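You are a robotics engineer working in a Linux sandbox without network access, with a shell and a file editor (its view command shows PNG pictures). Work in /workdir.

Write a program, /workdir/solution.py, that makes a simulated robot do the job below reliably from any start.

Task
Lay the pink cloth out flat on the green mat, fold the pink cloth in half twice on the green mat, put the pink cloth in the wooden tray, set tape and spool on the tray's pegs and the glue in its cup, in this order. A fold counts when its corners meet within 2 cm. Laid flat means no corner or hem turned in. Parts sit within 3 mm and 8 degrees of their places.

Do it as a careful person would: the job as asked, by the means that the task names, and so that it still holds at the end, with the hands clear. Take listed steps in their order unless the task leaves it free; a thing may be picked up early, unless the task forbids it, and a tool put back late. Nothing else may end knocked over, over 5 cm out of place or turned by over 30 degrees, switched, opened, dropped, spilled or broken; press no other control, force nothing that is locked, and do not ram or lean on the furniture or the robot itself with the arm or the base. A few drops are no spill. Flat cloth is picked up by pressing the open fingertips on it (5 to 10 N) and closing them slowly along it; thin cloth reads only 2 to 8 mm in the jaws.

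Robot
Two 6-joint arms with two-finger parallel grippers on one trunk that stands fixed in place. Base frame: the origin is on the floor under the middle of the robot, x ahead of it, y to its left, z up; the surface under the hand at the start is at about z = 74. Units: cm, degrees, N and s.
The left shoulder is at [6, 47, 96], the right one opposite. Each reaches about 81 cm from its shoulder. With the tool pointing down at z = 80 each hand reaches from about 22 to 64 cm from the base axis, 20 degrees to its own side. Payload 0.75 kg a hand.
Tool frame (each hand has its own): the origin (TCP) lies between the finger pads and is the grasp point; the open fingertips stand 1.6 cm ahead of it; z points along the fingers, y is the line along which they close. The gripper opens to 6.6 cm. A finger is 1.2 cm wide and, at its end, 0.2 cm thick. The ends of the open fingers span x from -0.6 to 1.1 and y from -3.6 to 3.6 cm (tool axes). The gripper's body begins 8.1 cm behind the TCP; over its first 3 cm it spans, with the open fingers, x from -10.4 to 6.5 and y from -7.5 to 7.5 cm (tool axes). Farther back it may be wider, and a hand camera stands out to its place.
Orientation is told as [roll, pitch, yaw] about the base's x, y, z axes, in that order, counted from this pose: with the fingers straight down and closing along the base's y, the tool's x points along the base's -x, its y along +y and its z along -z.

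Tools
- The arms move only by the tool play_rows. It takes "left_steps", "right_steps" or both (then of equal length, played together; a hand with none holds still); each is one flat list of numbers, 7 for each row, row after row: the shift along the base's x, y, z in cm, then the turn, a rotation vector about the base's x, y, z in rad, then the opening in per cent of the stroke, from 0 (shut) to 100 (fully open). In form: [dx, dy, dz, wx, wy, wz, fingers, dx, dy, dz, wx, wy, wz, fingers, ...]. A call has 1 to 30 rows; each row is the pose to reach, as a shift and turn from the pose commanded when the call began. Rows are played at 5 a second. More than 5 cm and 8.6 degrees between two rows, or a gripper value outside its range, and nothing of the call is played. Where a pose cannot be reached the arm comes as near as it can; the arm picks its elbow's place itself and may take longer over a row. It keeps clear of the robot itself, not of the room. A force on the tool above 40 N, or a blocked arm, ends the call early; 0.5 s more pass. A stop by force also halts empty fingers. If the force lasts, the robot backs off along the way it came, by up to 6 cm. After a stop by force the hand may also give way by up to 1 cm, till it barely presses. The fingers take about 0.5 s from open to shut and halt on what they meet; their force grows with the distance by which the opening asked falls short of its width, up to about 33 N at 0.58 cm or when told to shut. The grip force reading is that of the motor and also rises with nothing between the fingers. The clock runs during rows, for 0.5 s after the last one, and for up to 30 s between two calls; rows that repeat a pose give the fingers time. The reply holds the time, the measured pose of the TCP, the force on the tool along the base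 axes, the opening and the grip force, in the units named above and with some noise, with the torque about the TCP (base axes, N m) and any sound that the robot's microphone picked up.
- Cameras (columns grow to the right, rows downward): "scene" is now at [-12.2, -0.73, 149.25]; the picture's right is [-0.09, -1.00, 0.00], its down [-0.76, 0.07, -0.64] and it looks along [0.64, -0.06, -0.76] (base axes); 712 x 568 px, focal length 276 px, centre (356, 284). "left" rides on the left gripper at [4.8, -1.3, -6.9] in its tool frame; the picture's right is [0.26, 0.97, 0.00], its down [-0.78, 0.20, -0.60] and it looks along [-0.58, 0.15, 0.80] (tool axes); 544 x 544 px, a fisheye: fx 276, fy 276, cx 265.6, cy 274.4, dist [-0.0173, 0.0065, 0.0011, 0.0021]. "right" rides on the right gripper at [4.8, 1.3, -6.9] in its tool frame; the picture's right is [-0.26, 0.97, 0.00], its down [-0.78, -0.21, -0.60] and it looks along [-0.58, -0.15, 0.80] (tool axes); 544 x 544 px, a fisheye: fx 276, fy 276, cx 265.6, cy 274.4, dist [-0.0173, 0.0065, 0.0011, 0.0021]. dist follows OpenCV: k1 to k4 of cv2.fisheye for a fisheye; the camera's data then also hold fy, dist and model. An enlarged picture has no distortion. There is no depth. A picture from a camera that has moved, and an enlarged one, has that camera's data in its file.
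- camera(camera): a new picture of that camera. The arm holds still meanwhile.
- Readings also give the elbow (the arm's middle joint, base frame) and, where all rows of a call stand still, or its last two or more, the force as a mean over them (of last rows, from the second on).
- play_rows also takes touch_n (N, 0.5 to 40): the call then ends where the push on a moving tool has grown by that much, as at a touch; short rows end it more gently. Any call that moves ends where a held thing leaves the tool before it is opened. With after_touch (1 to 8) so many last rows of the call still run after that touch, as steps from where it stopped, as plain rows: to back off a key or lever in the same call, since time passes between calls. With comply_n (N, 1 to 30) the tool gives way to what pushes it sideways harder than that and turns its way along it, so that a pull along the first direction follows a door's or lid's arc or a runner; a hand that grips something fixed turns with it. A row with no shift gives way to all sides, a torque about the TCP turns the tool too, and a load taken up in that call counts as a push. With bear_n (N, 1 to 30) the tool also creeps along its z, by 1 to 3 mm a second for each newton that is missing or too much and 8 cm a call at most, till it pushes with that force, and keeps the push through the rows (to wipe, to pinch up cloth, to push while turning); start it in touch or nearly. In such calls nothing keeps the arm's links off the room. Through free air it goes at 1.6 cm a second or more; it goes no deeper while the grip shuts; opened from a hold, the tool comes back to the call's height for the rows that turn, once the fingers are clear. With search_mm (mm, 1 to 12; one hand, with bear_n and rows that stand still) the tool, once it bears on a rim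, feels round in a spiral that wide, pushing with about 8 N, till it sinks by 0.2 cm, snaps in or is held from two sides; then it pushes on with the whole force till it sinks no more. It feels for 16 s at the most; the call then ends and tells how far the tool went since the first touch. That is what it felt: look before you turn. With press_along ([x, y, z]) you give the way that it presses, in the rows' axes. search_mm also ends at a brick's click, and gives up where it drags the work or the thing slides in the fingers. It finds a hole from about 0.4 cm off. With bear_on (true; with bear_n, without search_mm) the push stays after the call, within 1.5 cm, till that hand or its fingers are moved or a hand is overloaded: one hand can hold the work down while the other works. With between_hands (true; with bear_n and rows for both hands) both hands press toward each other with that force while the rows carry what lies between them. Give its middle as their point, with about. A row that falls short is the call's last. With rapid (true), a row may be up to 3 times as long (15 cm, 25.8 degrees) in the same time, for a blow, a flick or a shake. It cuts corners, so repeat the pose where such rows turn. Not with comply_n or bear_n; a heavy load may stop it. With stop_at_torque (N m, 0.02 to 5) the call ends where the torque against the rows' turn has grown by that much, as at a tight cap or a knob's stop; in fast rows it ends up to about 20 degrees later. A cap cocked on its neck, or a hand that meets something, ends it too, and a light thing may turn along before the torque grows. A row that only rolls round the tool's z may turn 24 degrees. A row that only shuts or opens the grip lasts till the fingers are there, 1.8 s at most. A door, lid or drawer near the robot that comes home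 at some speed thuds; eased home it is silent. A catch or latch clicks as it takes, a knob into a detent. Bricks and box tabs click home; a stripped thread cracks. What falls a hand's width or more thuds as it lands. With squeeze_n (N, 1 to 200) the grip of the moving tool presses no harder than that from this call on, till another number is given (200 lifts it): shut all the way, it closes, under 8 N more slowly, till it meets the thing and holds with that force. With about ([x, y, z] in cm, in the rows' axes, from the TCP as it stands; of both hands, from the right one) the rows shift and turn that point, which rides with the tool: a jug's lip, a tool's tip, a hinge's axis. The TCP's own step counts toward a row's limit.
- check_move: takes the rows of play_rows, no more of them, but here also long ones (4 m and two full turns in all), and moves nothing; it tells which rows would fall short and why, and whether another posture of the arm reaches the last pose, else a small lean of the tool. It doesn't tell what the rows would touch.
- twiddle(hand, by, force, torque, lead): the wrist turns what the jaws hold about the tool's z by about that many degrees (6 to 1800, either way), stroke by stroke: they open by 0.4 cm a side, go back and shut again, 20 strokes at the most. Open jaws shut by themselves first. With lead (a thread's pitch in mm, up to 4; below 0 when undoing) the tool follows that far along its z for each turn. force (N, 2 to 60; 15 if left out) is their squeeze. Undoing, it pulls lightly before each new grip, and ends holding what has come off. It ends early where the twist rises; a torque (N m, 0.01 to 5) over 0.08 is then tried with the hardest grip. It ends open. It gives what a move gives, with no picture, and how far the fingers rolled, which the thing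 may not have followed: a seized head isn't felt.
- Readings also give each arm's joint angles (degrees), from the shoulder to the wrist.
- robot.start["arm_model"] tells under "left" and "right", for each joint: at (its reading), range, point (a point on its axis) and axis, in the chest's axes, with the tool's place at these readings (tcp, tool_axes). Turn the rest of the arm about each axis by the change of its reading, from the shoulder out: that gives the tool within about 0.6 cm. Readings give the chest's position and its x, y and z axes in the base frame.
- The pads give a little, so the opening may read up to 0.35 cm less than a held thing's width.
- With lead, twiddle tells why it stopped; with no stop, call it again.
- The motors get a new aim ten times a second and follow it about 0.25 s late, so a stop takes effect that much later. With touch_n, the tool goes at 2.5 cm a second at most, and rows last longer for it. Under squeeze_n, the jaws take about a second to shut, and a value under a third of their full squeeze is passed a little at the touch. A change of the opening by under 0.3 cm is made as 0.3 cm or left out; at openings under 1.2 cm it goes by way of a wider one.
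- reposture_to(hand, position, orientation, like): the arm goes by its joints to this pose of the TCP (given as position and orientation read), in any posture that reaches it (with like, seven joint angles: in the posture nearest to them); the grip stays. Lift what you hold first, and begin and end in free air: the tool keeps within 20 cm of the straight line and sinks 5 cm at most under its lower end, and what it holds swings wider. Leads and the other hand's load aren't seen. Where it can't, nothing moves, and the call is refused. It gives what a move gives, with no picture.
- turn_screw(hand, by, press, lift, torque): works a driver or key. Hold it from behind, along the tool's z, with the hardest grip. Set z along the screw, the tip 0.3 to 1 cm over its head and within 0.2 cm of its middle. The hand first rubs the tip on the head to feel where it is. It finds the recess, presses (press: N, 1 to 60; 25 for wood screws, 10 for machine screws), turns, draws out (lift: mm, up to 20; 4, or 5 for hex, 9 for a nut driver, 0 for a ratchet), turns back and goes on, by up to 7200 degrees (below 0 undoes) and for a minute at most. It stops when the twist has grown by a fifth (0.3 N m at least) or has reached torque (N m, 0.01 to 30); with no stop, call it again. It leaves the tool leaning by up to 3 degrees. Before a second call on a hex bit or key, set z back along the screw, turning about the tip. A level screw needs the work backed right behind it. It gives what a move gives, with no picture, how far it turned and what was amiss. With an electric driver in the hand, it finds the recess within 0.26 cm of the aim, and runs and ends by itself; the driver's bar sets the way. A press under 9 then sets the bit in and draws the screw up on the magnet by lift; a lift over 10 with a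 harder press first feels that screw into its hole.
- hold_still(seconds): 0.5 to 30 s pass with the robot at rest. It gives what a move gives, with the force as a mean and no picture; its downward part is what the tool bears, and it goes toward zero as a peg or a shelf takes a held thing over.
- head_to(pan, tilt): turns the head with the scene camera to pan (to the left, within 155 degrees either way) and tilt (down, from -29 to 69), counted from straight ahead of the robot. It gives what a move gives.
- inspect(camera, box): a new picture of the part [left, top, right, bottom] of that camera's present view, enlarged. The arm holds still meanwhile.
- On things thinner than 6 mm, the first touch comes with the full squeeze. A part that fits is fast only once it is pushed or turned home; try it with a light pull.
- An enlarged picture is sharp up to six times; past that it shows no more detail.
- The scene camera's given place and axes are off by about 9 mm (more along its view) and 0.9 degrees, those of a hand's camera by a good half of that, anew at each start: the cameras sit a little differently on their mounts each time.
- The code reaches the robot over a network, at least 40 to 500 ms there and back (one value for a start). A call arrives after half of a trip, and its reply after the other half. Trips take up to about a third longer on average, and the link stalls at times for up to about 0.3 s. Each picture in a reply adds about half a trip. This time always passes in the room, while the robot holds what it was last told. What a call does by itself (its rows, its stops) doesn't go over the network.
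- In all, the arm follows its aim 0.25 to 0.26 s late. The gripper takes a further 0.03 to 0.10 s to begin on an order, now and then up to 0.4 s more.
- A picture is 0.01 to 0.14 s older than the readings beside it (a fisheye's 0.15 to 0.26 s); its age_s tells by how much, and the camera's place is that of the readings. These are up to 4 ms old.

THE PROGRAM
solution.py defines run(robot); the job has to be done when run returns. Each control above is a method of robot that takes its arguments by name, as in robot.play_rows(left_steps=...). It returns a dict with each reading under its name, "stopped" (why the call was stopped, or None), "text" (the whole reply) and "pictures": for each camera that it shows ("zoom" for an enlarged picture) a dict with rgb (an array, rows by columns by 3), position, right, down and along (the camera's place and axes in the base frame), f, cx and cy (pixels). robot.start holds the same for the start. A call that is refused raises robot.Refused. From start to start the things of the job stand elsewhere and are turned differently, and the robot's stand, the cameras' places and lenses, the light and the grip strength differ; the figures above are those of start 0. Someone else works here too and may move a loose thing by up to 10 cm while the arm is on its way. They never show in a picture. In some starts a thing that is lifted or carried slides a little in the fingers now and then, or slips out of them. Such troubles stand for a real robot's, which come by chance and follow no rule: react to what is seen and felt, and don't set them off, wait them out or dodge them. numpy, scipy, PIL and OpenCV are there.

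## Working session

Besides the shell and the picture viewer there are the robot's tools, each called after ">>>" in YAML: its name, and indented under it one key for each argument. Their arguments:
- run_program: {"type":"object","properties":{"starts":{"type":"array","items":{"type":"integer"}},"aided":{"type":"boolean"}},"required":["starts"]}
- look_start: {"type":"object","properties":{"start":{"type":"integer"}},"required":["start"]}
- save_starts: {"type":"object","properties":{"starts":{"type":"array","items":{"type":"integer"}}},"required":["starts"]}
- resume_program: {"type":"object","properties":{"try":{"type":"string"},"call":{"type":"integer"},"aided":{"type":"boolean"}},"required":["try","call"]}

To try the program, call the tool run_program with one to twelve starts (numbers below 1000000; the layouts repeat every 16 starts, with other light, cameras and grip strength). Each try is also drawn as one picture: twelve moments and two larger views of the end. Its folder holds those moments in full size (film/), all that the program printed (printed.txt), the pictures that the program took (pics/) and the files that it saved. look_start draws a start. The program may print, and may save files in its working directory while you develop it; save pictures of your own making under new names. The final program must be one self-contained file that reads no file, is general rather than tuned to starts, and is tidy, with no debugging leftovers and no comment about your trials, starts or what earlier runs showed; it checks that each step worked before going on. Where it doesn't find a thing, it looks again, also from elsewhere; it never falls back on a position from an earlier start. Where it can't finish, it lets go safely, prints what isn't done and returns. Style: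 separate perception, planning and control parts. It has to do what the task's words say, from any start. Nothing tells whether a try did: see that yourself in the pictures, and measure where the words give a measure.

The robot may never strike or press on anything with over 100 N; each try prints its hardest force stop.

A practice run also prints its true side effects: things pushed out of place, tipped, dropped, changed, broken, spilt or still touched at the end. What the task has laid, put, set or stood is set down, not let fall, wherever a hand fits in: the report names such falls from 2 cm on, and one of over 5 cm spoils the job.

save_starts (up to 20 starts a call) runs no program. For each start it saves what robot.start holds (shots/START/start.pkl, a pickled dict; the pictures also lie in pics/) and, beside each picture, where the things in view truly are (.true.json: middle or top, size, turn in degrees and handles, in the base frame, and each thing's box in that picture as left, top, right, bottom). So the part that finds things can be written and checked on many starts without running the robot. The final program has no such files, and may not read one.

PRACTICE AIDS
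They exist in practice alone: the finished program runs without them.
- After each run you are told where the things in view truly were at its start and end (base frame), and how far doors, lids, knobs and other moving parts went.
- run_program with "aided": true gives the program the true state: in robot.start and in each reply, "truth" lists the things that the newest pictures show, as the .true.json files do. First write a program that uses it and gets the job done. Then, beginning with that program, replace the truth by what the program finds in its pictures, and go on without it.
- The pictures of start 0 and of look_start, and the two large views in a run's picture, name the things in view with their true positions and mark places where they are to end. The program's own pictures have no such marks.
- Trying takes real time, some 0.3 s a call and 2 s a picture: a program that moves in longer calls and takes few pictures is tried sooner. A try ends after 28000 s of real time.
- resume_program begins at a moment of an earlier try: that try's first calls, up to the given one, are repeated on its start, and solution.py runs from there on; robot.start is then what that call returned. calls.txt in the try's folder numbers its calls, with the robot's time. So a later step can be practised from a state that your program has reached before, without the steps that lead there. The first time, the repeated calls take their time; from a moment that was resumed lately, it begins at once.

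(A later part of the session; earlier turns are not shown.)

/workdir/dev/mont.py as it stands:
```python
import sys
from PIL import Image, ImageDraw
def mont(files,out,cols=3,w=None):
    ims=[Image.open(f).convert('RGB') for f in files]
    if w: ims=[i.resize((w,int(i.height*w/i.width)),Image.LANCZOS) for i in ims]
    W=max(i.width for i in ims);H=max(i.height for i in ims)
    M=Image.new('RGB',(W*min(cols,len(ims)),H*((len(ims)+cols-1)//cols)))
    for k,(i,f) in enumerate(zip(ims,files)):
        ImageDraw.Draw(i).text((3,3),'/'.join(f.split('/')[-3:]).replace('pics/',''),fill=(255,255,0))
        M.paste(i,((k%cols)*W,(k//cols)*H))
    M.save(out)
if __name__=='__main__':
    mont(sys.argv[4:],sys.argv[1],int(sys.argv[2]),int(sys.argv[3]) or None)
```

```bash
cd /workdir && cat dev/hooks.py dev/harness.py dev/f1.py dev/build.sh dev/last.sh
```

```text
np.set_printoptions(precision=2, suppress=True, linewidth=250)
def _tc():
    t = _truth("pink cloth"); return t and np.array(t["own_corners"]) + at(_S.get("shift", np.zeros(2)), -74.3)
_wrap(ClothHands, "take", lambda r, w, o, places, **k: print("  take", [(s, p.p[:2], round(p.heading), round(p.tilt)) for s, p in places.items()], "->", r, [w.rig.width(s) for s in SIDES]))
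_wrap(Pair, "stretch", lambda r, p, most: print("   stretched %.1f -> %.1f" % (_S["span"], p.span)), lambda p, most: _S.update(span=p.span))
def _stage(w, *a, _n=""):
    if _S["t"] > globals().get("_LIMIT", 1e9) and _n in ("find_diagonal", "lay_from_end"): raise SystemError("time")
    print("STAGE", _n, [w.rig.width(s) for s in SIDES])
for _c, _ns in ((Spreader, "find_diagonal trail lay_out lay_from_end pull"), (Folder, "fold_once turn_strip take_open_corners take_crease_end turn_over"), (Stower, "take_packet draw_into fetch"), (Setter, "run")):
    for _n in _ns.split(): _wrap(_c, _n, None, lambda w, *a, _n=_n: _stage(w, _n=_n))
_wrap(globals(), "plan_pull", lambda r, *a: print("   slides", r))
_wrap(globals(), "reachable_ends", lambda r, o, *a: print("   ends", [round(e.facing) for e in r], "hems", [(round(wrap(bearing(h.second.xy - h.first.xy) - 90.0)), round(h.doubt, 1)) for h in find_hems(o)[:4]]))
def _shape(s): return "cover %.3f sides %s diag %s dents %s cham %s ext %.1f mid %s" % (s.cover, s.sides, s.diagonals, s.dents, s.chamfers, s.extent, s.corners.mean(0))
def _flat_after(r, w, s):
    c = _tc(); x = ""
    if c is not None:
        i = [int(np.argmin(np.linalg.norm(c[:, :2] - p, axis=1))) for p in s.corners]; c = c[i]; _S["order"] = i
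        x = "TRUE open %s sides %s z %s err %s" % (_truth("pink cloth")["lies_open"], np.linalg.norm(c - np.roll(c, -1, 0), axis=1).round(1), c[:, 2].round(1), (s.corners - c[:, :2]).round(1).tolist())
    if s.cover > 0.6: print("  flat?", r, "flaw %.2f" % s.flaw_as_open(), _shape(s), x)
_wrap(Spreader, "is_flat", _flat_after)
def _fold_after(r, s, folds):
    c = _tc(); x = ""
    if c is not None:
        c = c[_S.get("order", [0, 1, 2, 3])]; d = np.linalg.norm(c[:, None] - c, axis=2)
        x = "TRUE gap %.1f" % (np.sort(d, 1)[:, 1].max() if folds == 1 else d.max()) + " far-near L %s R %s" % ((c[0] - c[1]).round(1), (c[3] - c[2]).round(1)) + (" L-R %s" % ((c[0] + c[1] - c[2] - c[3]) / 2).round(1) if folds == 2 else "")
    print("  folded?", folds, "flaw %.2f" % r, _shape(s), x)
_wrap(Sheet, "flaw_as_folded", _fold_after)
def _zoom(w, *a):
    if not globals().get("_ZOOM"): return
    o = find_cloth(w.rig.table_view(np.array([47.0, -12.0]), (25.0, 45.0)), np.array([47.0, -12.0]), 36.0)
    if o: _save("zoom", w.rig.table_view(o.middle, np.ptp(o.points, axis=0) / 2 + 2.0, 1.0).rgb)
for _c, _n in ((Folder, "fold_once"), (Folder, "turn_over")): _wrap(_c, _n, lambda r, w, *a: _zoom(w))
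_wrap(Stower, "is_stowed", lambda r, w, *a: print("STOWED", r))
_PN = {'tape': 'narrow green tape roll', 'spool': 'copper wire spool', 'glue': 'small white glue bottle'}
def _show_part(view, part, foot, axis, text):
    t = _truth(_PN[part.name]); im = view.rgb.copy(); lean = Rotation.align_vectors([axis], [UP])[0].as_matrix()
    for u in view.pixels(foot + rings_seen(part, part.rims, (view.p - foot) @ lean, 24)[0] @ lean.T): cv2.circle(im, u.round().astype(int).tolist(), 1, (255, 0, 255), -1)
    if _S.get("tray"):
        for u in view.pixels(np.array([at(_S["tray"].to_base(p), TRAY_Z) for p in [(TRAY_NEAR, y) for y in range(-12, 13)] + [(x, y) for x in range(-21, -12) for y in (-12.5, 12.5)]])): cv2.circle(im, u.round().astype(int).tolist(), 1, (0, 255, 255), -1)
    print("   fit", part.name, _save(part.name, im), text, "axis", np.degrees(axis[:2]), "local", _S.get("tray") and _S["tray"].to_local(foot) - part.seat, "z %.2f" % foot[2], "truth", t and (t["centre"], t["tilt"]))
_wrap(globals(), "fit_part", lambda r, view, part, foot, axes, spread: view.lens is not None and spread is not UPRIGHT and _show_part(view, part, r[0], r[1], "moved %s share %.2f" % (r[0] - foot, r[2])))
_wrap(globals(), "refit_part", lambda r, view, part, e: _show_part(view, part, e if r is None else r, UP, "refit %s" % (None if r is None else r - e)))
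def _tray_after(r, view, tray):
    if r: _S["tray"] = r
    if view.lens is not None: print("   tray", r and (r.origin - tray.origin, round(r.yaw - tray.yaw, 2)))
_wrap(globals(), "fit_tray", _tray_after)
_wrap(Setter, "survey", lambda r, w: print("SURVEY", [(p.name, w.tray.to_local(f) - p.seat, _truth(_PN[p.name]) and (_truth(_PN[p.name])["centre"], _truth(_PN[p.name])["tilt"])) for p, f in r.items()]))
_wrap(Room, "grasp", lambda r, room, part, foot: print("  grasp", part.name, r, "clear %.2f" % room.hand_clearance(r, grasp_opening(part))))
_wrap(Setter, "pick", lambda r, w, *a: print("  picked", w.rig.width("right"), r))
_wrap(Setter, "insert", lambda r, w, *a: print("  inserted", r))
_wrap(Rig, "sink", lambda r, rig, side, *a, **k: print("     sink", r, rig.tips(side) - rig.aim[side].p, rig.reply[side + "_wrist_force"], rig.width(side)))


# ======================================================================== dev harness
import time as _time, pickle as _pickle, traceback as _tb, os as _os, glob as _glob
np.set_printoptions(precision=1, suppress=True, linewidth=250)
_log = open("log.txt", "a")
_T0 = _time.time()
_S = {"t": 0.0, "n": 0, "call": 0, "pic": 0}
_print = print
_START = _os.getcwd().split("start")[-1]
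def print(*a):
    _log.write("[%d %.0fs] " % (_S["call"], _S["t"]) + " ".join("%.2f" % x if isinstance(x, float) else str(x) for x in a) + "\n"); _log.flush()
class _Robot:
    def __init__(s, r): s._r = r; s.start = r.start; s.Refused = r.Refused
    def __getattr__(s, n):
        f = getattr(s._r, n)
        def g(**k):
            r = f(**k); _S["call"] += 1; _S["t"] = r.get("t", _S["t"])
            if r.get("stopped"): print("   STOP", r["stopped"])
            if n == "play_rows":
                x = [l for l in r["text"].split("\n") if not l.startswith(("left", "right", "chest", "head", "t:", "stop"))]
                if x: print("   TEXT", x)
            if r.get("pictures"):
                _S["truth"] = r.get("truth") or []
            return r
        return g
def _truth(name):
    x = [t for t in _S.get("truth", []) if t["name"] == name]
    return x[-1] if x else None
def _save(name, rgb):
    _S["n"] += 1; n = "d%03d_%s.jpg" % (_S["n"], name); cv2.imwrite(n, np.ascontiguousarray(rgb[..., ::-1]), [1, 88]); return n
def _wrap(owner, name, after=None, before=None):
    if not (name in owner if isinstance(owner, dict) else hasattr(owner, name)): return
    f = owner[name] if isinstance(owner, dict) else getattr(owner, name)
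    def g(*a, **k):
        if before: before(*a, **k)
        r = f(*a, **k)
        if after: after(r, *a, **k)
        return r
    if isinstance(owner, dict): owner[name] = g
    else: setattr(owner, name, g)
def _dump(rig, path="state.pkl"):
    _pickle.dump(dict(arms={s: a.__dict__ for s, a in rig.arms.items()}, mat=tuple(rig.mat), scene=rig.scene.__dict__, shift=_S.get("shift", 0), empty=getattr(rig, "empty", None)), open(path, "wb"))
def _restore(robot, run):
    d = _pickle.load(open("/workdir/runs/%s_start%s/state.pkl" % (run, _START), "rb"))
    rig = Rig.__new__(Rig); rig.robot = robot; rig.reply = robot.hold_still(seconds=0.5); rig.arms = {}
    for s in SIDES:
        rig.arms[s] = Arm.__new__(Arm); rig.arms[s].__dict__.update(d["arms"][s])
    rig.mat = Frame(*d["mat"]); rig.scene = View.__new__(View); rig.scene.__dict__.update(d["scene"]); _S["shift"] = d["shift"]
    rig.empty = d.get("empty") or {s: 0.0 for s in SIDES}
    rig.lag = {s: np.zeros(6) for s in SIDES}; rig.opening = {s: rig.width(s) if rig.width(s) > 1.0 else 0.0 for s in SIDES}; rig.aim = {}
    for s in SIDES:
        rig.opening[s] = min(rig.opening[s], STROKE); p, R = rig.pose(s); rig.aim[s] = Place(p, bearing(R[:, 1]) - 90.0)
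    _S["rig"] = rig
    return rig
def _draw(o, view, centre, half):
    if half == 36.0: return
    top = TopView(view, o.middle if o else centre, 27 if not o or o.area > 400 else 16, MAT_Z + .3, .12 if not o or o.area > 400 else .071)
    im = top.rgb.copy()
    if o:
        for c in o.corners():
            cv2.line(im, *[tuple(top.to_pixels(p).round().astype(int).tolist()) for p in (c.xy, c.xy + 1.5 * c.inward)], (0, 0, 255), 1)
    t = _truth("pink cloth")
    if t:
        for i, c in enumerate(t["own_corners"]):
            u = top.to_pixels(np.array(c[:2]) + _S.get("shift", 0)).round().astype(int).tolist(); cv2.circle(im, u, 4, (255, 255, 0), 1); cv2.putText(im, str(i), (u[0] + 5, u[1]), 0, .4, (255, 255, 0))
    name = _save("scene", im); _S["im"] = (top, im, name)
    print("  look", name, o and "cover %.2f" % (o.area / CLOTH ** 2), t and t["own_corners"], t and t["lies_open"])
_wrap(globals(), "find_cloth", lambda o, view, centre, half, *a, **k: _draw(o, view, centre, half))
def _mark(w, outline, places, opening, *a, **k):
    top, im, name = _S["im"]
    for p in places.values():
        for k in (1, -1): cv2.circle(im, top.to_pixels(p.p[:2] + k * toward(p.heading + 90.0) * opening / 2).round().astype(int).tolist(), 3, (0, 255, 255), -1)
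    cv2.imwrite(name, np.ascontiguousarray(im[..., ::-1]))
_wrap(ClothHands, "hover", None, _mark)
def _cal_after(r, rig):
    t = _truth("green mat"); _S["rig"] = rig
    if t: _S["shift"] = rig.mat.origin - t["top"][:2]
    print("calibrated", rig.mat, _S.get("shift"), [len(a.sightings) for a in rig.arms.values()], getattr(rig, "empty", None)); _dump(rig)
_wrap(Rig, "calibrate", _cal_after)
if _os.path.exists("/workdir/dev/hooks.py"): exec(open("/workdir/dev/hooks.py").read())
_run = run
def run(robot):
    try: _run(_Robot(robot))
    except Exception: print(_tb.format_exc()); _print("EXC", _tb.format_exc()[-200:])
    if "rig" in _S: _dump(_S["rig"])
    print("real time %.0f" % (_time.time() - _T0))
_LIMIT = 380
_ZOOM = True
#!/bin/bash
cd /workdir; cat src/*.py dev/$1.py dev/harness.py > solution.py; python3 -m py_compile solution.py; python3 -m pyflakes solution.py 2>/dev/null | head
#!/bin/bash
# usage: last.sh N [cols] [width] [pattern]  - logs of the last N runs and a montage of their pictures
cd /workdir; date +%H:%M; n=${1:-1}; rs=$(ls -d runs/* | tail -$n)
for r in $rs; do echo "== $r"; grep -v "   pull \[" $r/log.txt | cut -c1-${W:-250}; done
rm -f /tmp/m.png; f=""; for r in $rs; do f="$f $(ls $r/d*${4:-}*.jpg 2>/dev/null)"; done
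python3 dev/mont.py /tmp/m.png ${2:-4} ${3:-400} $f
```

```bash
cd /workdir && python3 dev/mont.py /tmp/a.png 7 285 runs/114_start1/d0*_scene.jpg; python3 dev/mont.py /tmp/b.png 6 330 runs/114_start0/d0*_scene.jpg
```

```text
(no output)
```

View /tmp/a.png

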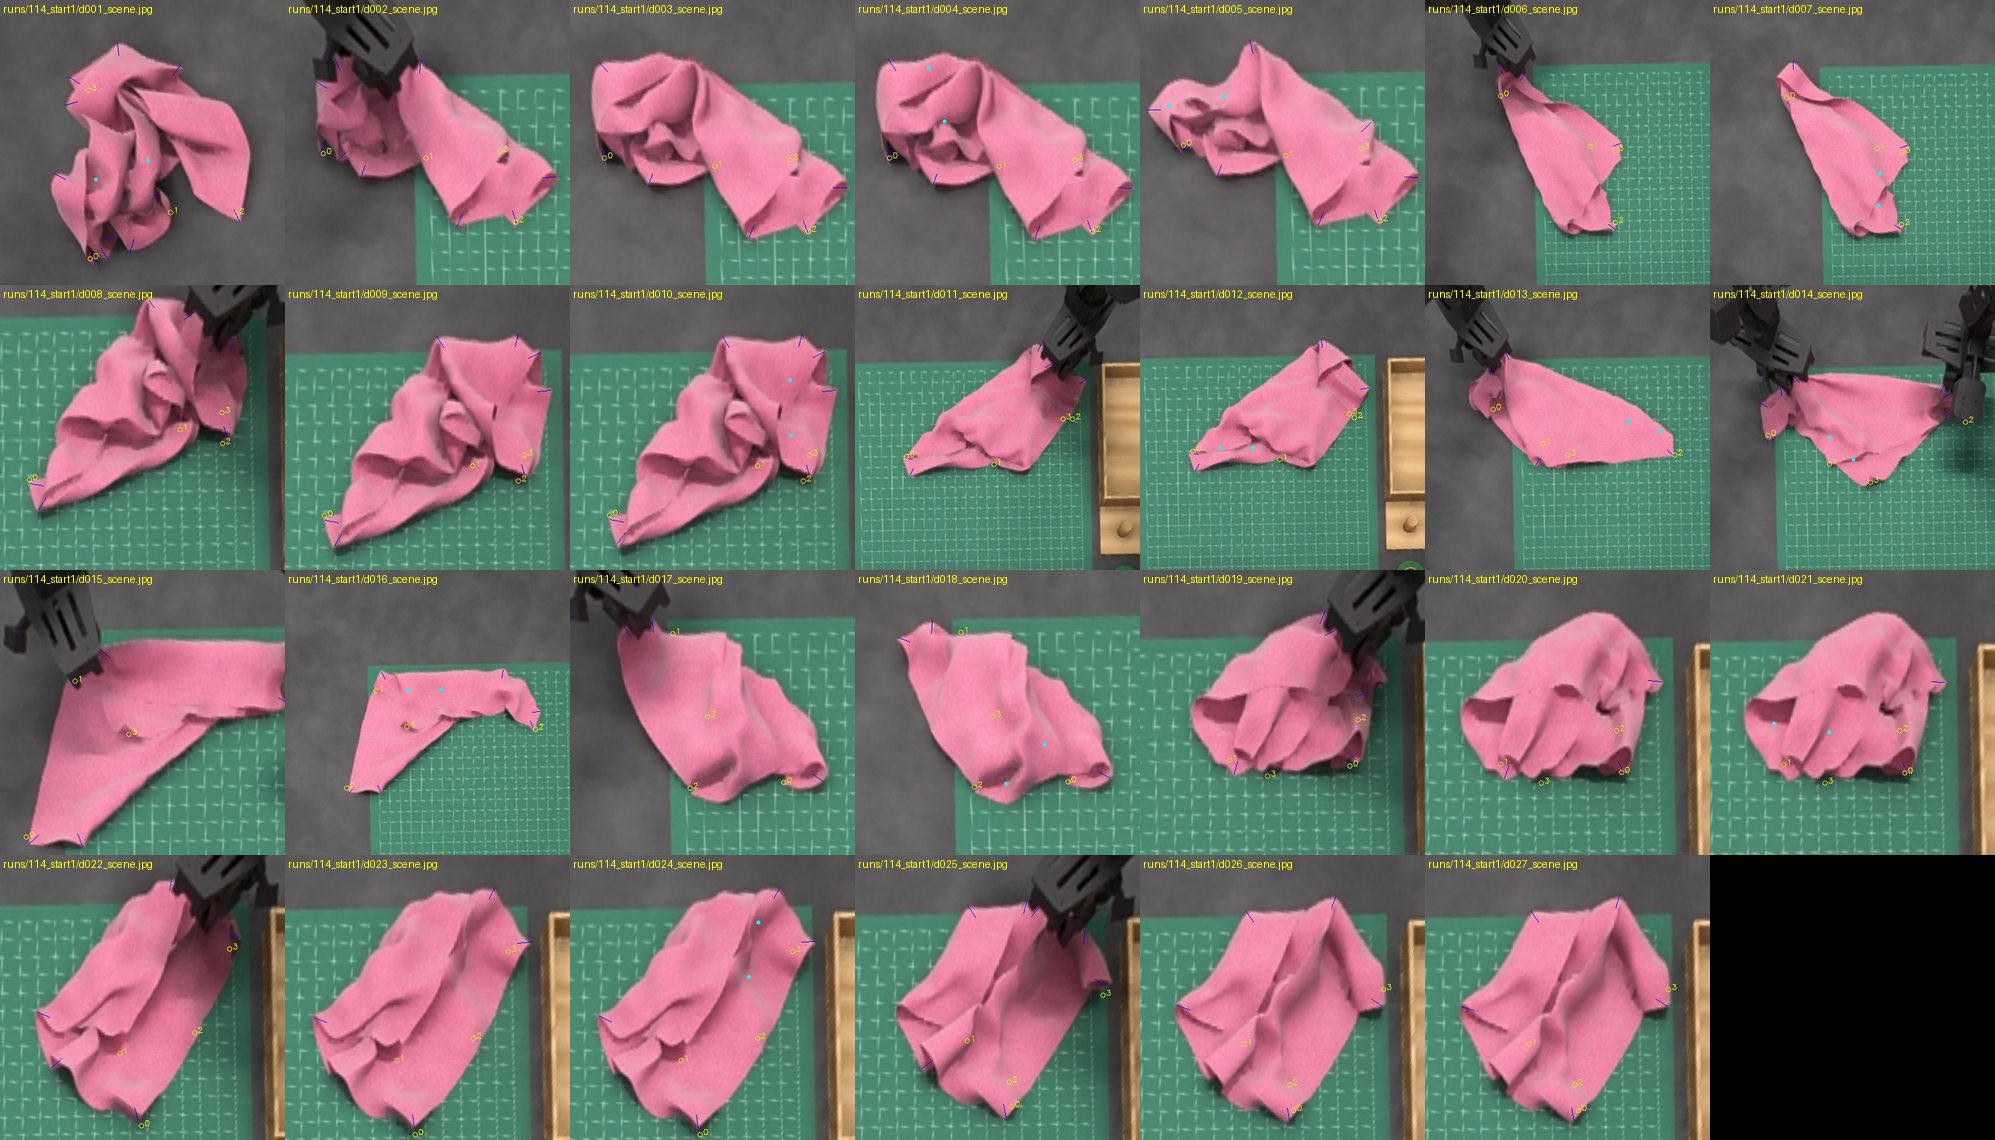

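View /tmp/b.png

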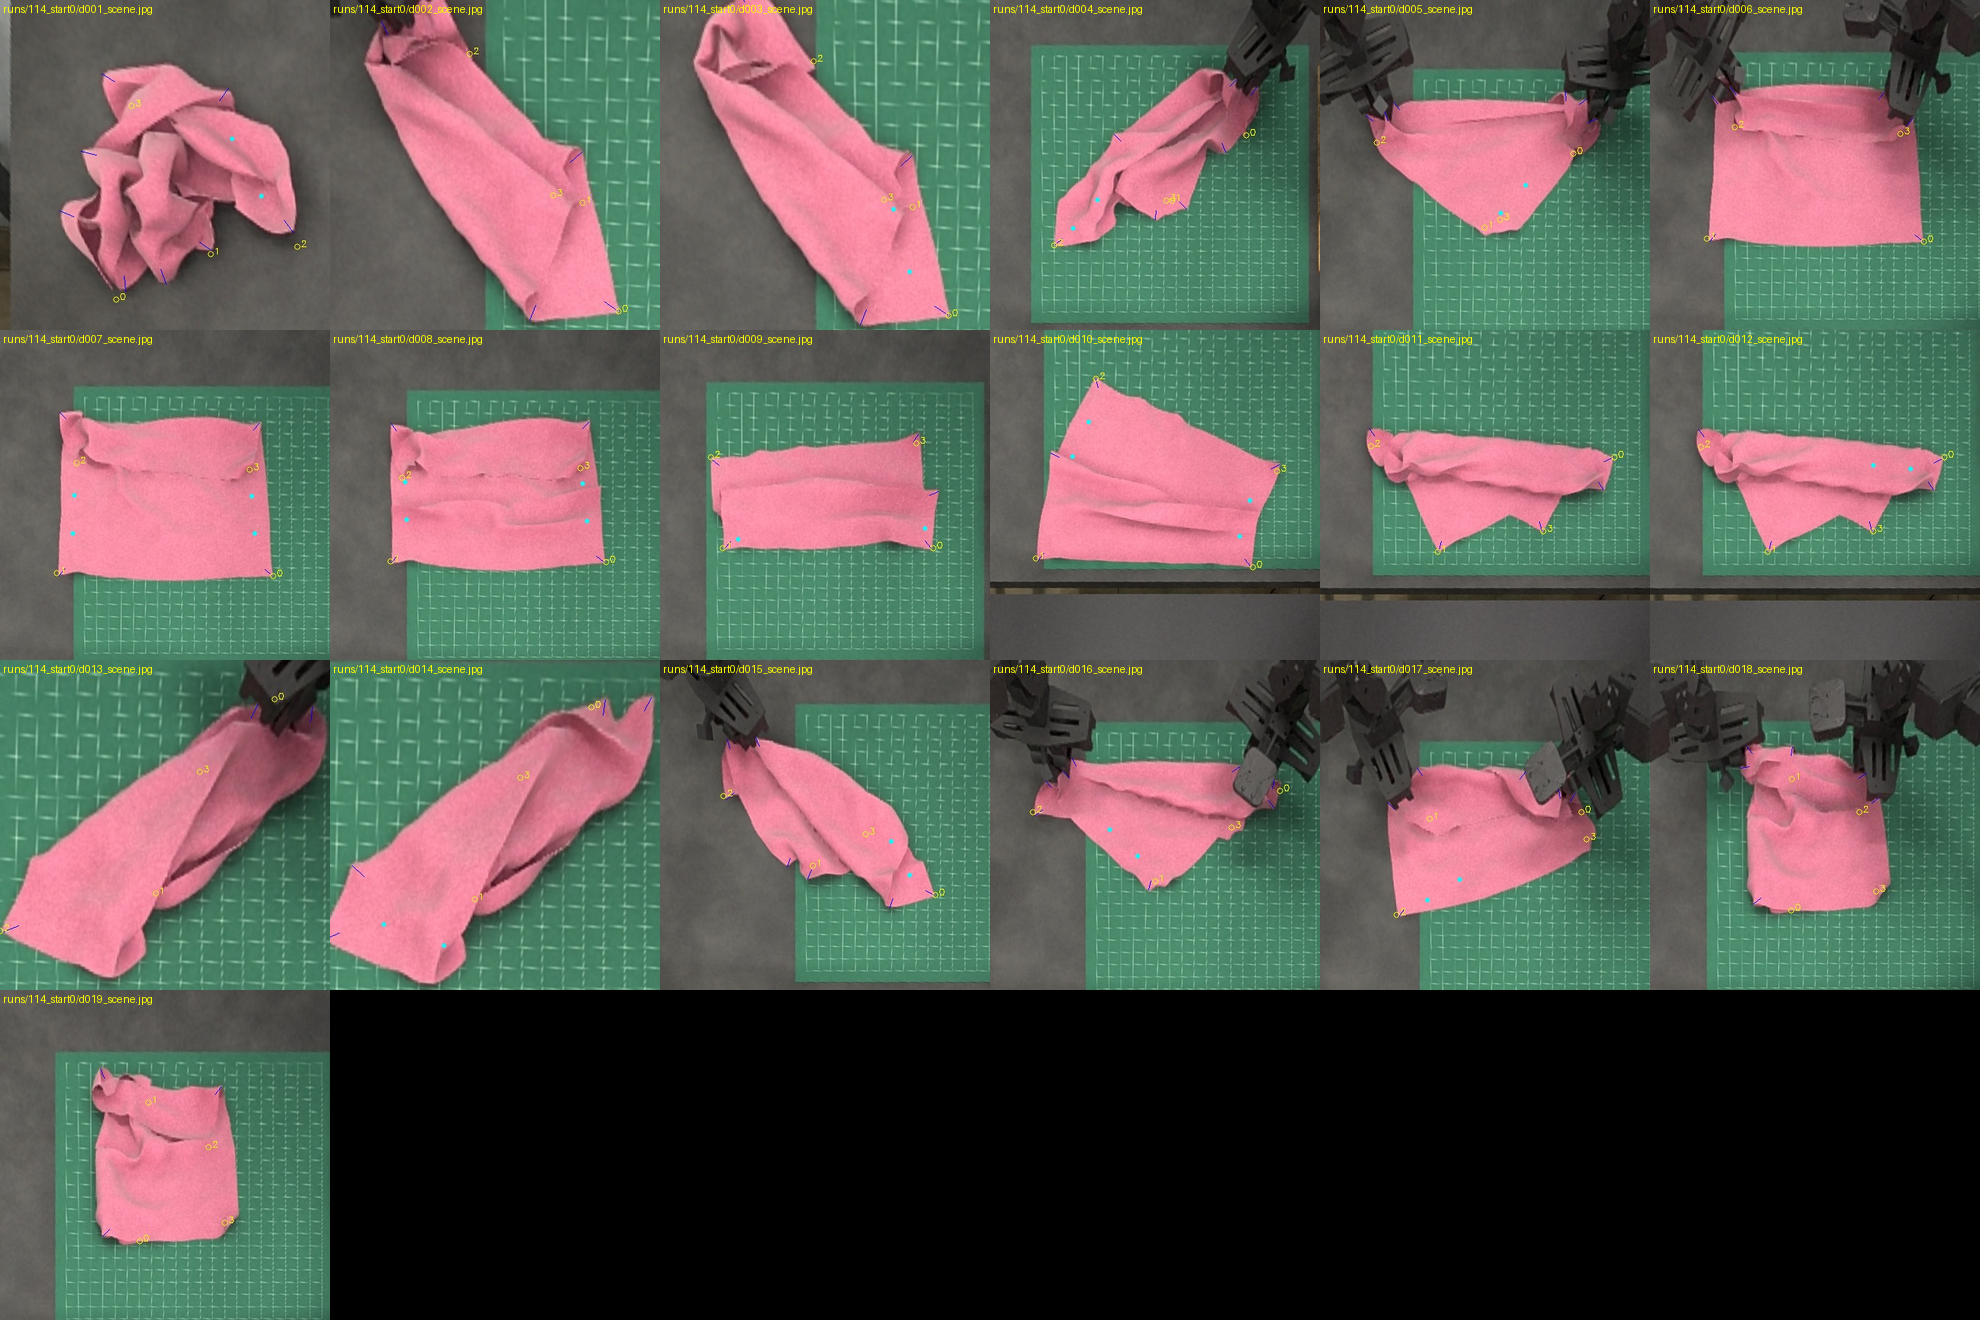

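```bash
cd /workdir && python3 dev/mont.py /tmp/a.png 7 285 runs/114_start2/d0*.jpg; python3 dev/mont.py /tmp/b.png 7 285 runs/114_start5/d0*.jpg; grep -v "look d" runs/114_start2/log.txt | cut -c1-330 | head -50;  grep -v "look d" runs/114_start5/log.txt | cut -c1-330 | head -50
```

```text
[18 23s] calibrated Frame(origin=array([48.9 , -9.23]), yaw=0.3472448120002838) [-0.1   0.77] [5, 5] {'left': 0.0, 'right': 0.0}
[20 28s]    ends [] hems []
[20 28s] STAGE find_diagonal [6.57, 6.57]
[25 45s]   take [('left', array([44.57, 28.46]), -3, 0)] -> True [0.2, 6.57]
[25 45s] STAGE trail [0.2, 6.57]
[36 82s]   take [('right', array([41.84,  3.42]), 57, 8)] -> True [6.2, 0.2]
[36 82s] STAGE trail [6.2, 0.2]
[43 106s]   take [('left', array([45.91, -1.  ]), -100, 20)] -> True [0.27, 0.2]
[43 106s] STAGE lay_out [0.27, 0.2]
[45 112s]    stretched 26.3 -> 25.9
[48 119s]    ends [149, 5] hems [(149, np.float64(6.3)), (5, np.float64(8.8)), (-103, np.float64(15.3))]
[51 126s]    ends [152, -7] hems [(152, np.float64(5.0)), (-7, np.float64(10.7))]
[51 126s] STAGE lay_from_end [6.22, 6.22]
[56 145s]   take [('left', array([60.38, 17.39]), 7, 14), ('right', array([50.97, -6.72]), 68, 4)] -> True [0.2, 0.2]
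[58 150s]    stretched 25.7 -> 25.3
[65 166s] STAGE pull [2.48, 2.49]
[65 166s]    slides {'left': (array([45.6 ,  9.43]), array([29.31,  9.41])), 'right': (array([ 44.02, -18.75]), array([ 30.01, -21.77]))}
[71 182s]   flat? True flaw 0.64 cover 0.983 sides [35.   34.73 34.61 34.17] diag [48.84 49.11] dents [0.19 0.05 0.13 0.29] cham [0.07 0.25 0.42 0.41] ext 21.5 mid [46.7  -5.78] TRUE open 0.98 sides [34.4 35.  34.7 34.3] z [1.5 0.  0.  0. ] err [[0.3, 0.3], [-0.4, -0.7], [0.2, -0.4], [0.1, 0.5]]
[72 182s] STAGE fold_once [0.0, 0.0]
[78 204s]   take [('left', array([46.87,  8.96]), -91, 0), ('right', array([ 46.51, -20.59]), 89, 0)] -> True [0.22, 0.2]
[86 220s]   folded? 1 flaw 1.62 cover 0.476 sides [14.59 35.24 18.   35.05] diag [39.29 38.1 ] dents [0.07 0.06 0.15 0.13] cham [0.1  0.54 0.55 0.07] ext 21.6 mid [40.19 -5.52] TRUE gap 2.3 far-near L [-1.4 -1.1  1.4] R [-0.1 -0.9  0.2]
[86 220s] starting over with the cloth: the cloth does not lie true after 1 folds
[90 225s]    ends [2, 177] hems [(2, np.float64(1.5)), (177, np.float64(3.5))]
[90 225s] STAGE lay_from_end [6.22, 6.2]
[95 238s]   take [('left', array([37.78,  9.81]), -87, 0), ('right', array([ 38.7 , -20.64]), 92, 0)] -> True [0.27, 0.29]
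[96 241s]    stretched 30.6 -> 31.2
[103 256s] STAGE pull [2.46, 2.51]
[103 256s]    slides {'left': (array([46.31,  8.59]), array([69.59,  9.52])), 'right': (array([ 46.96, -23.33]), array([ 69.78, -23.28]))}
[104 256s]    ends [] hems [(177, np.float64(7.6)), (-1, np.float64(8.0))]
[104 256s] STAGE find_diagonal [2.46, 2.51]
[109 270s]   take [('right', array([ 43.59, -19.73]), 324, 0)] -> True [2.46, 0.27]
[109 270s] STAGE trail [2.46, 0.27]
[120 301s]   take [('left', array([43.72, -9.8 ]), -71, 30)] -> False [0.0, 6.16]
[128 321s]   take [('left', array([45.4 , -8.61]), -87, 36)] -> False [0.0, 6.16]
[136 346s]   take [('left', array([46.25, -4.07]), -63, 20)] -> True [0.34, 6.16]
[136 346s] STAGE trail [0.34, 6.16]
[143 368s]   take [('right', array([48.92,  2.99]), 17, 22)] -> True [0.34, 0.43]
[143 368s] STAGE lay_out [0.34, 0.43]
[145 375s]    stretched 23.2 -> 22.9
[148 382s]    ends [] hems [(-13, np.float64(18.8))]
[153 402s]   take [('left', array([61.09,  6.56]), -65, 34)] -> True [0.39, 0.43]
[155 408s]    stretched 19.6 -> 20.0
[158 415s]    ends [] hems [(-178, np.float64(18.7)), (5, np.float64(19.2)), (-1, np.float64(20.1))]
[163 434s]   take [('right', array([59.81, -2.87]), 4, 40)] -> True [0.39, 0.64]
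[165 441s]    stretched 16.8 -> 15.7
[171 455s]    ends [] hems [(143, np.float64(18.8))]
[171 455s] Traceback (most recent call last):
  File "solution.py", line 1997, in run
    try: _run(_Robot(robot))
         ~~~~^^^^^^^^^^^^^^^
[18 24s] calibrated Frame(origin=array([43.4 , -4.41]), yaw=0.3237038458601802) [-0.6   0.59] [5, 5] {'left': 0.0, 'right': 0.0}
[20 28s]    ends [] hems []
[20 28s] STAGE find_diagonal [6.59, 6.59]
[22 32s] spreading: the cloth has been moved
[25 36s]    ends [] hems []
[25 36s] STAGE find_diagonal [6.21, 6.18]
[30 47s]   take [('left', array([35.13, 41.57]), -17, 0)] -> True [0.38, 6.18]
[30 47s] STAGE trail [0.38, 6.18]
[41 77s]   take [('right', array([49.42,  7.42]), 87, 44)] -> True [6.14, 0.19]
[41 77s] STAGE trail [6.14, 0.19]
[48 105s]   take [('left', array([45.44, -1.41]), -4, 20)] -> True [0.19, 0.16]
[48 105s] STAGE lay_out [0.19, 0.16]
[50 112s]    stretched 25.7 -> 25.5
[53 119s]    ends [178] hems [(178, np.float64(3.1)), (2, np.float64(13.4)), (0, np.float64(13.8)), (-84, np.float64(15.2))]
[56 125s]   flat? False flaw 6.93 cover 0.716 sides [25.99 35.19 26.19 34.74] diag [44.19 43.06] dents [4.08 0.28 0.28 0.65] cham [0.76 0.61 0.66 0.41] ext 26.0 mid [50.36  3.66] TRUE open 0.7 sides [18.9 35.7 17.8 34.6] z [ 1.8 -0.2  0.1  0.1] err [[6.0, -0.3], [-1.1, -0.2], [-0.5, 0.3], [7.9, -0.7]]
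[56 125s]    ends [178, 1] hems [(178, np.float64(3.1)), (1, np.float64(5.4)), (-89, np.float64(10.7)), (88, np.float64(16.9))]
[56 125s] STAGE lay_from_end [6.24, 6.21]
[61 139s]   take [('left', array([47.41, 17.03]), -119, 0), ('right', array([ 47.45, -11.33]), 88, 0)] -> True [0.19, 0.22]
[63 145s]    stretched 28.7 -> 29.3
[70 161s] STAGE pull [2.5, 2.5]
[70 161s]    slides {'left': (array([44.58, 13.69]), array([28.62, 13.27])), 'right': (array([ 42.78, -16.82]), array([ 28.8 , -18.45]))}
[76 177s]   flat? True flaw 0.72 cover 0.990 sides [34.69 35.2  34.92 34.06] diag [49.45 48.73] dents [0.16 0.13 0.11 0.15] cham [ 0.58 -0.05  0.4   0.19] ext 19.9 mid [45.38 -2.34] TRUE open 1.0 sides [35.  35.8 35.3 34.7] z [0.  0.  0.1 0. ] err [[-0.3, -0.2], [0.0, -0.7], [0.1, -0.1], [-0.3, 0.5]]
[77 177s] STAGE fold_once [0.0, 0.0]
[83 193s]   take [('left', array([45.35, 12.66]), -90, 0), ('right', array([ 45.33, -17.4 ]), 92, 0)] -> True [0.22, 0.19]
[91 210s]   folded? 1 flaw 0.98 cover 0.473 sides [16.44 35.98 16.27 34.86] diag [38.8  39.22] dents [0.68 0.26 0.05 0.2 ] cham [ 0.85  1.61  0.68 -0.02] ext 19.1 mid [40.99 -4.99] TRUE gap 4.7 far-near L [ 4.5 -1.4  0. ] R [ 2.6 -0.9  0.1]
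[91 210s] STAGE turn_strip [2.53, 2.5]
[98 230s]   folded? 1 flaw 1.20 cover 0.504 sides [34.61 17.42 35.86 16.96] diag [39.11 39.29] dents [0.15 0.82 1.09 0.17] cham [0.35 1.07 2.16 1.24] ext 21.7 mid [45.37 -3.61] TRUE gap 4.4 far-near L [1.3 4.2 0. ] R [1.2 2.7 0.1]
[98 230s] starting over with the cloth: the cloth does not lie true after 1 folds
[102 235s]    ends [] hems [(88, np.float64(3.9)), (-93, np.float64(11.8)), (95, np.float64(12.7))]
[102 235s] STAGE find_diagonal [6.18, 6.18]
[107 248s]   take [('right', array([59.91, -2.98]), 15, 36)] -> True [6.18, 0.26]
[107 248s] STAGE trail [6.18, 0.26]
[114 272s]   take [('left', array([35.01, -6.66]), 4, 28)] -> True [0.19, 0.26]
[114 272s] STAGE lay_out [0.19, 0.26]
[115 277s]    stretched 29.9 -> 30.0
[118 284s]    ends [] hems [(1, np.float64(6.2)), (-2, np.float64(8.4)), (-2, np.float64(12.2)), (148, np.float64(12.9))]
[123 303s]   take [('right', array([51.35, -4.67]), 52, 10)] -> True [0.19, 0.19]
[125 310s]    stretched 23.4 -> 23.7
[128 317s]    ends [] hems [(149, np.float64(8.4)), (145, np.float64(9.6)), (0, np.float64(23.7))]
[133 331s]   take [('left', array([46.86, -5.15]), -31, 26)] -> True [0.22, 0.19]
[135 338s]    stretched 17.3 -> 16.4
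[141 352s]    ends [] hems [(79, np.float64(11.7)), (-91, np.float64(14.3)), (176, np.float64(15.0))]
[141 352s] STAGE find_diagonal [6.14, 6.24]
[146 366s]   take [('left', array([61.51,  7.27]), 355, 38)] -> True [0.19, 6.24]
[146 366s] STAGE trail [0.19, 6.24]
[153 395s]   take [('right', array([43.24,  1.1 ]), 91, 10)] -> True [0.19, 0.19]
[153 395s] STAGE lay_out [0.19, 0.19]
[155 402s]    stretched 27.5 -> 26.8
[158 409s]    ends [-141, -9] hems [(-141, np.float64(5.6)), (-9, np.float64(7.7)), (-4, np.float64(11.0)), (-6, np.float64(12.2))]
[161 417s]    ends [-145, 2] hems [(-145, np.float64(4.5)), (2, np.float64(5.2))]
```

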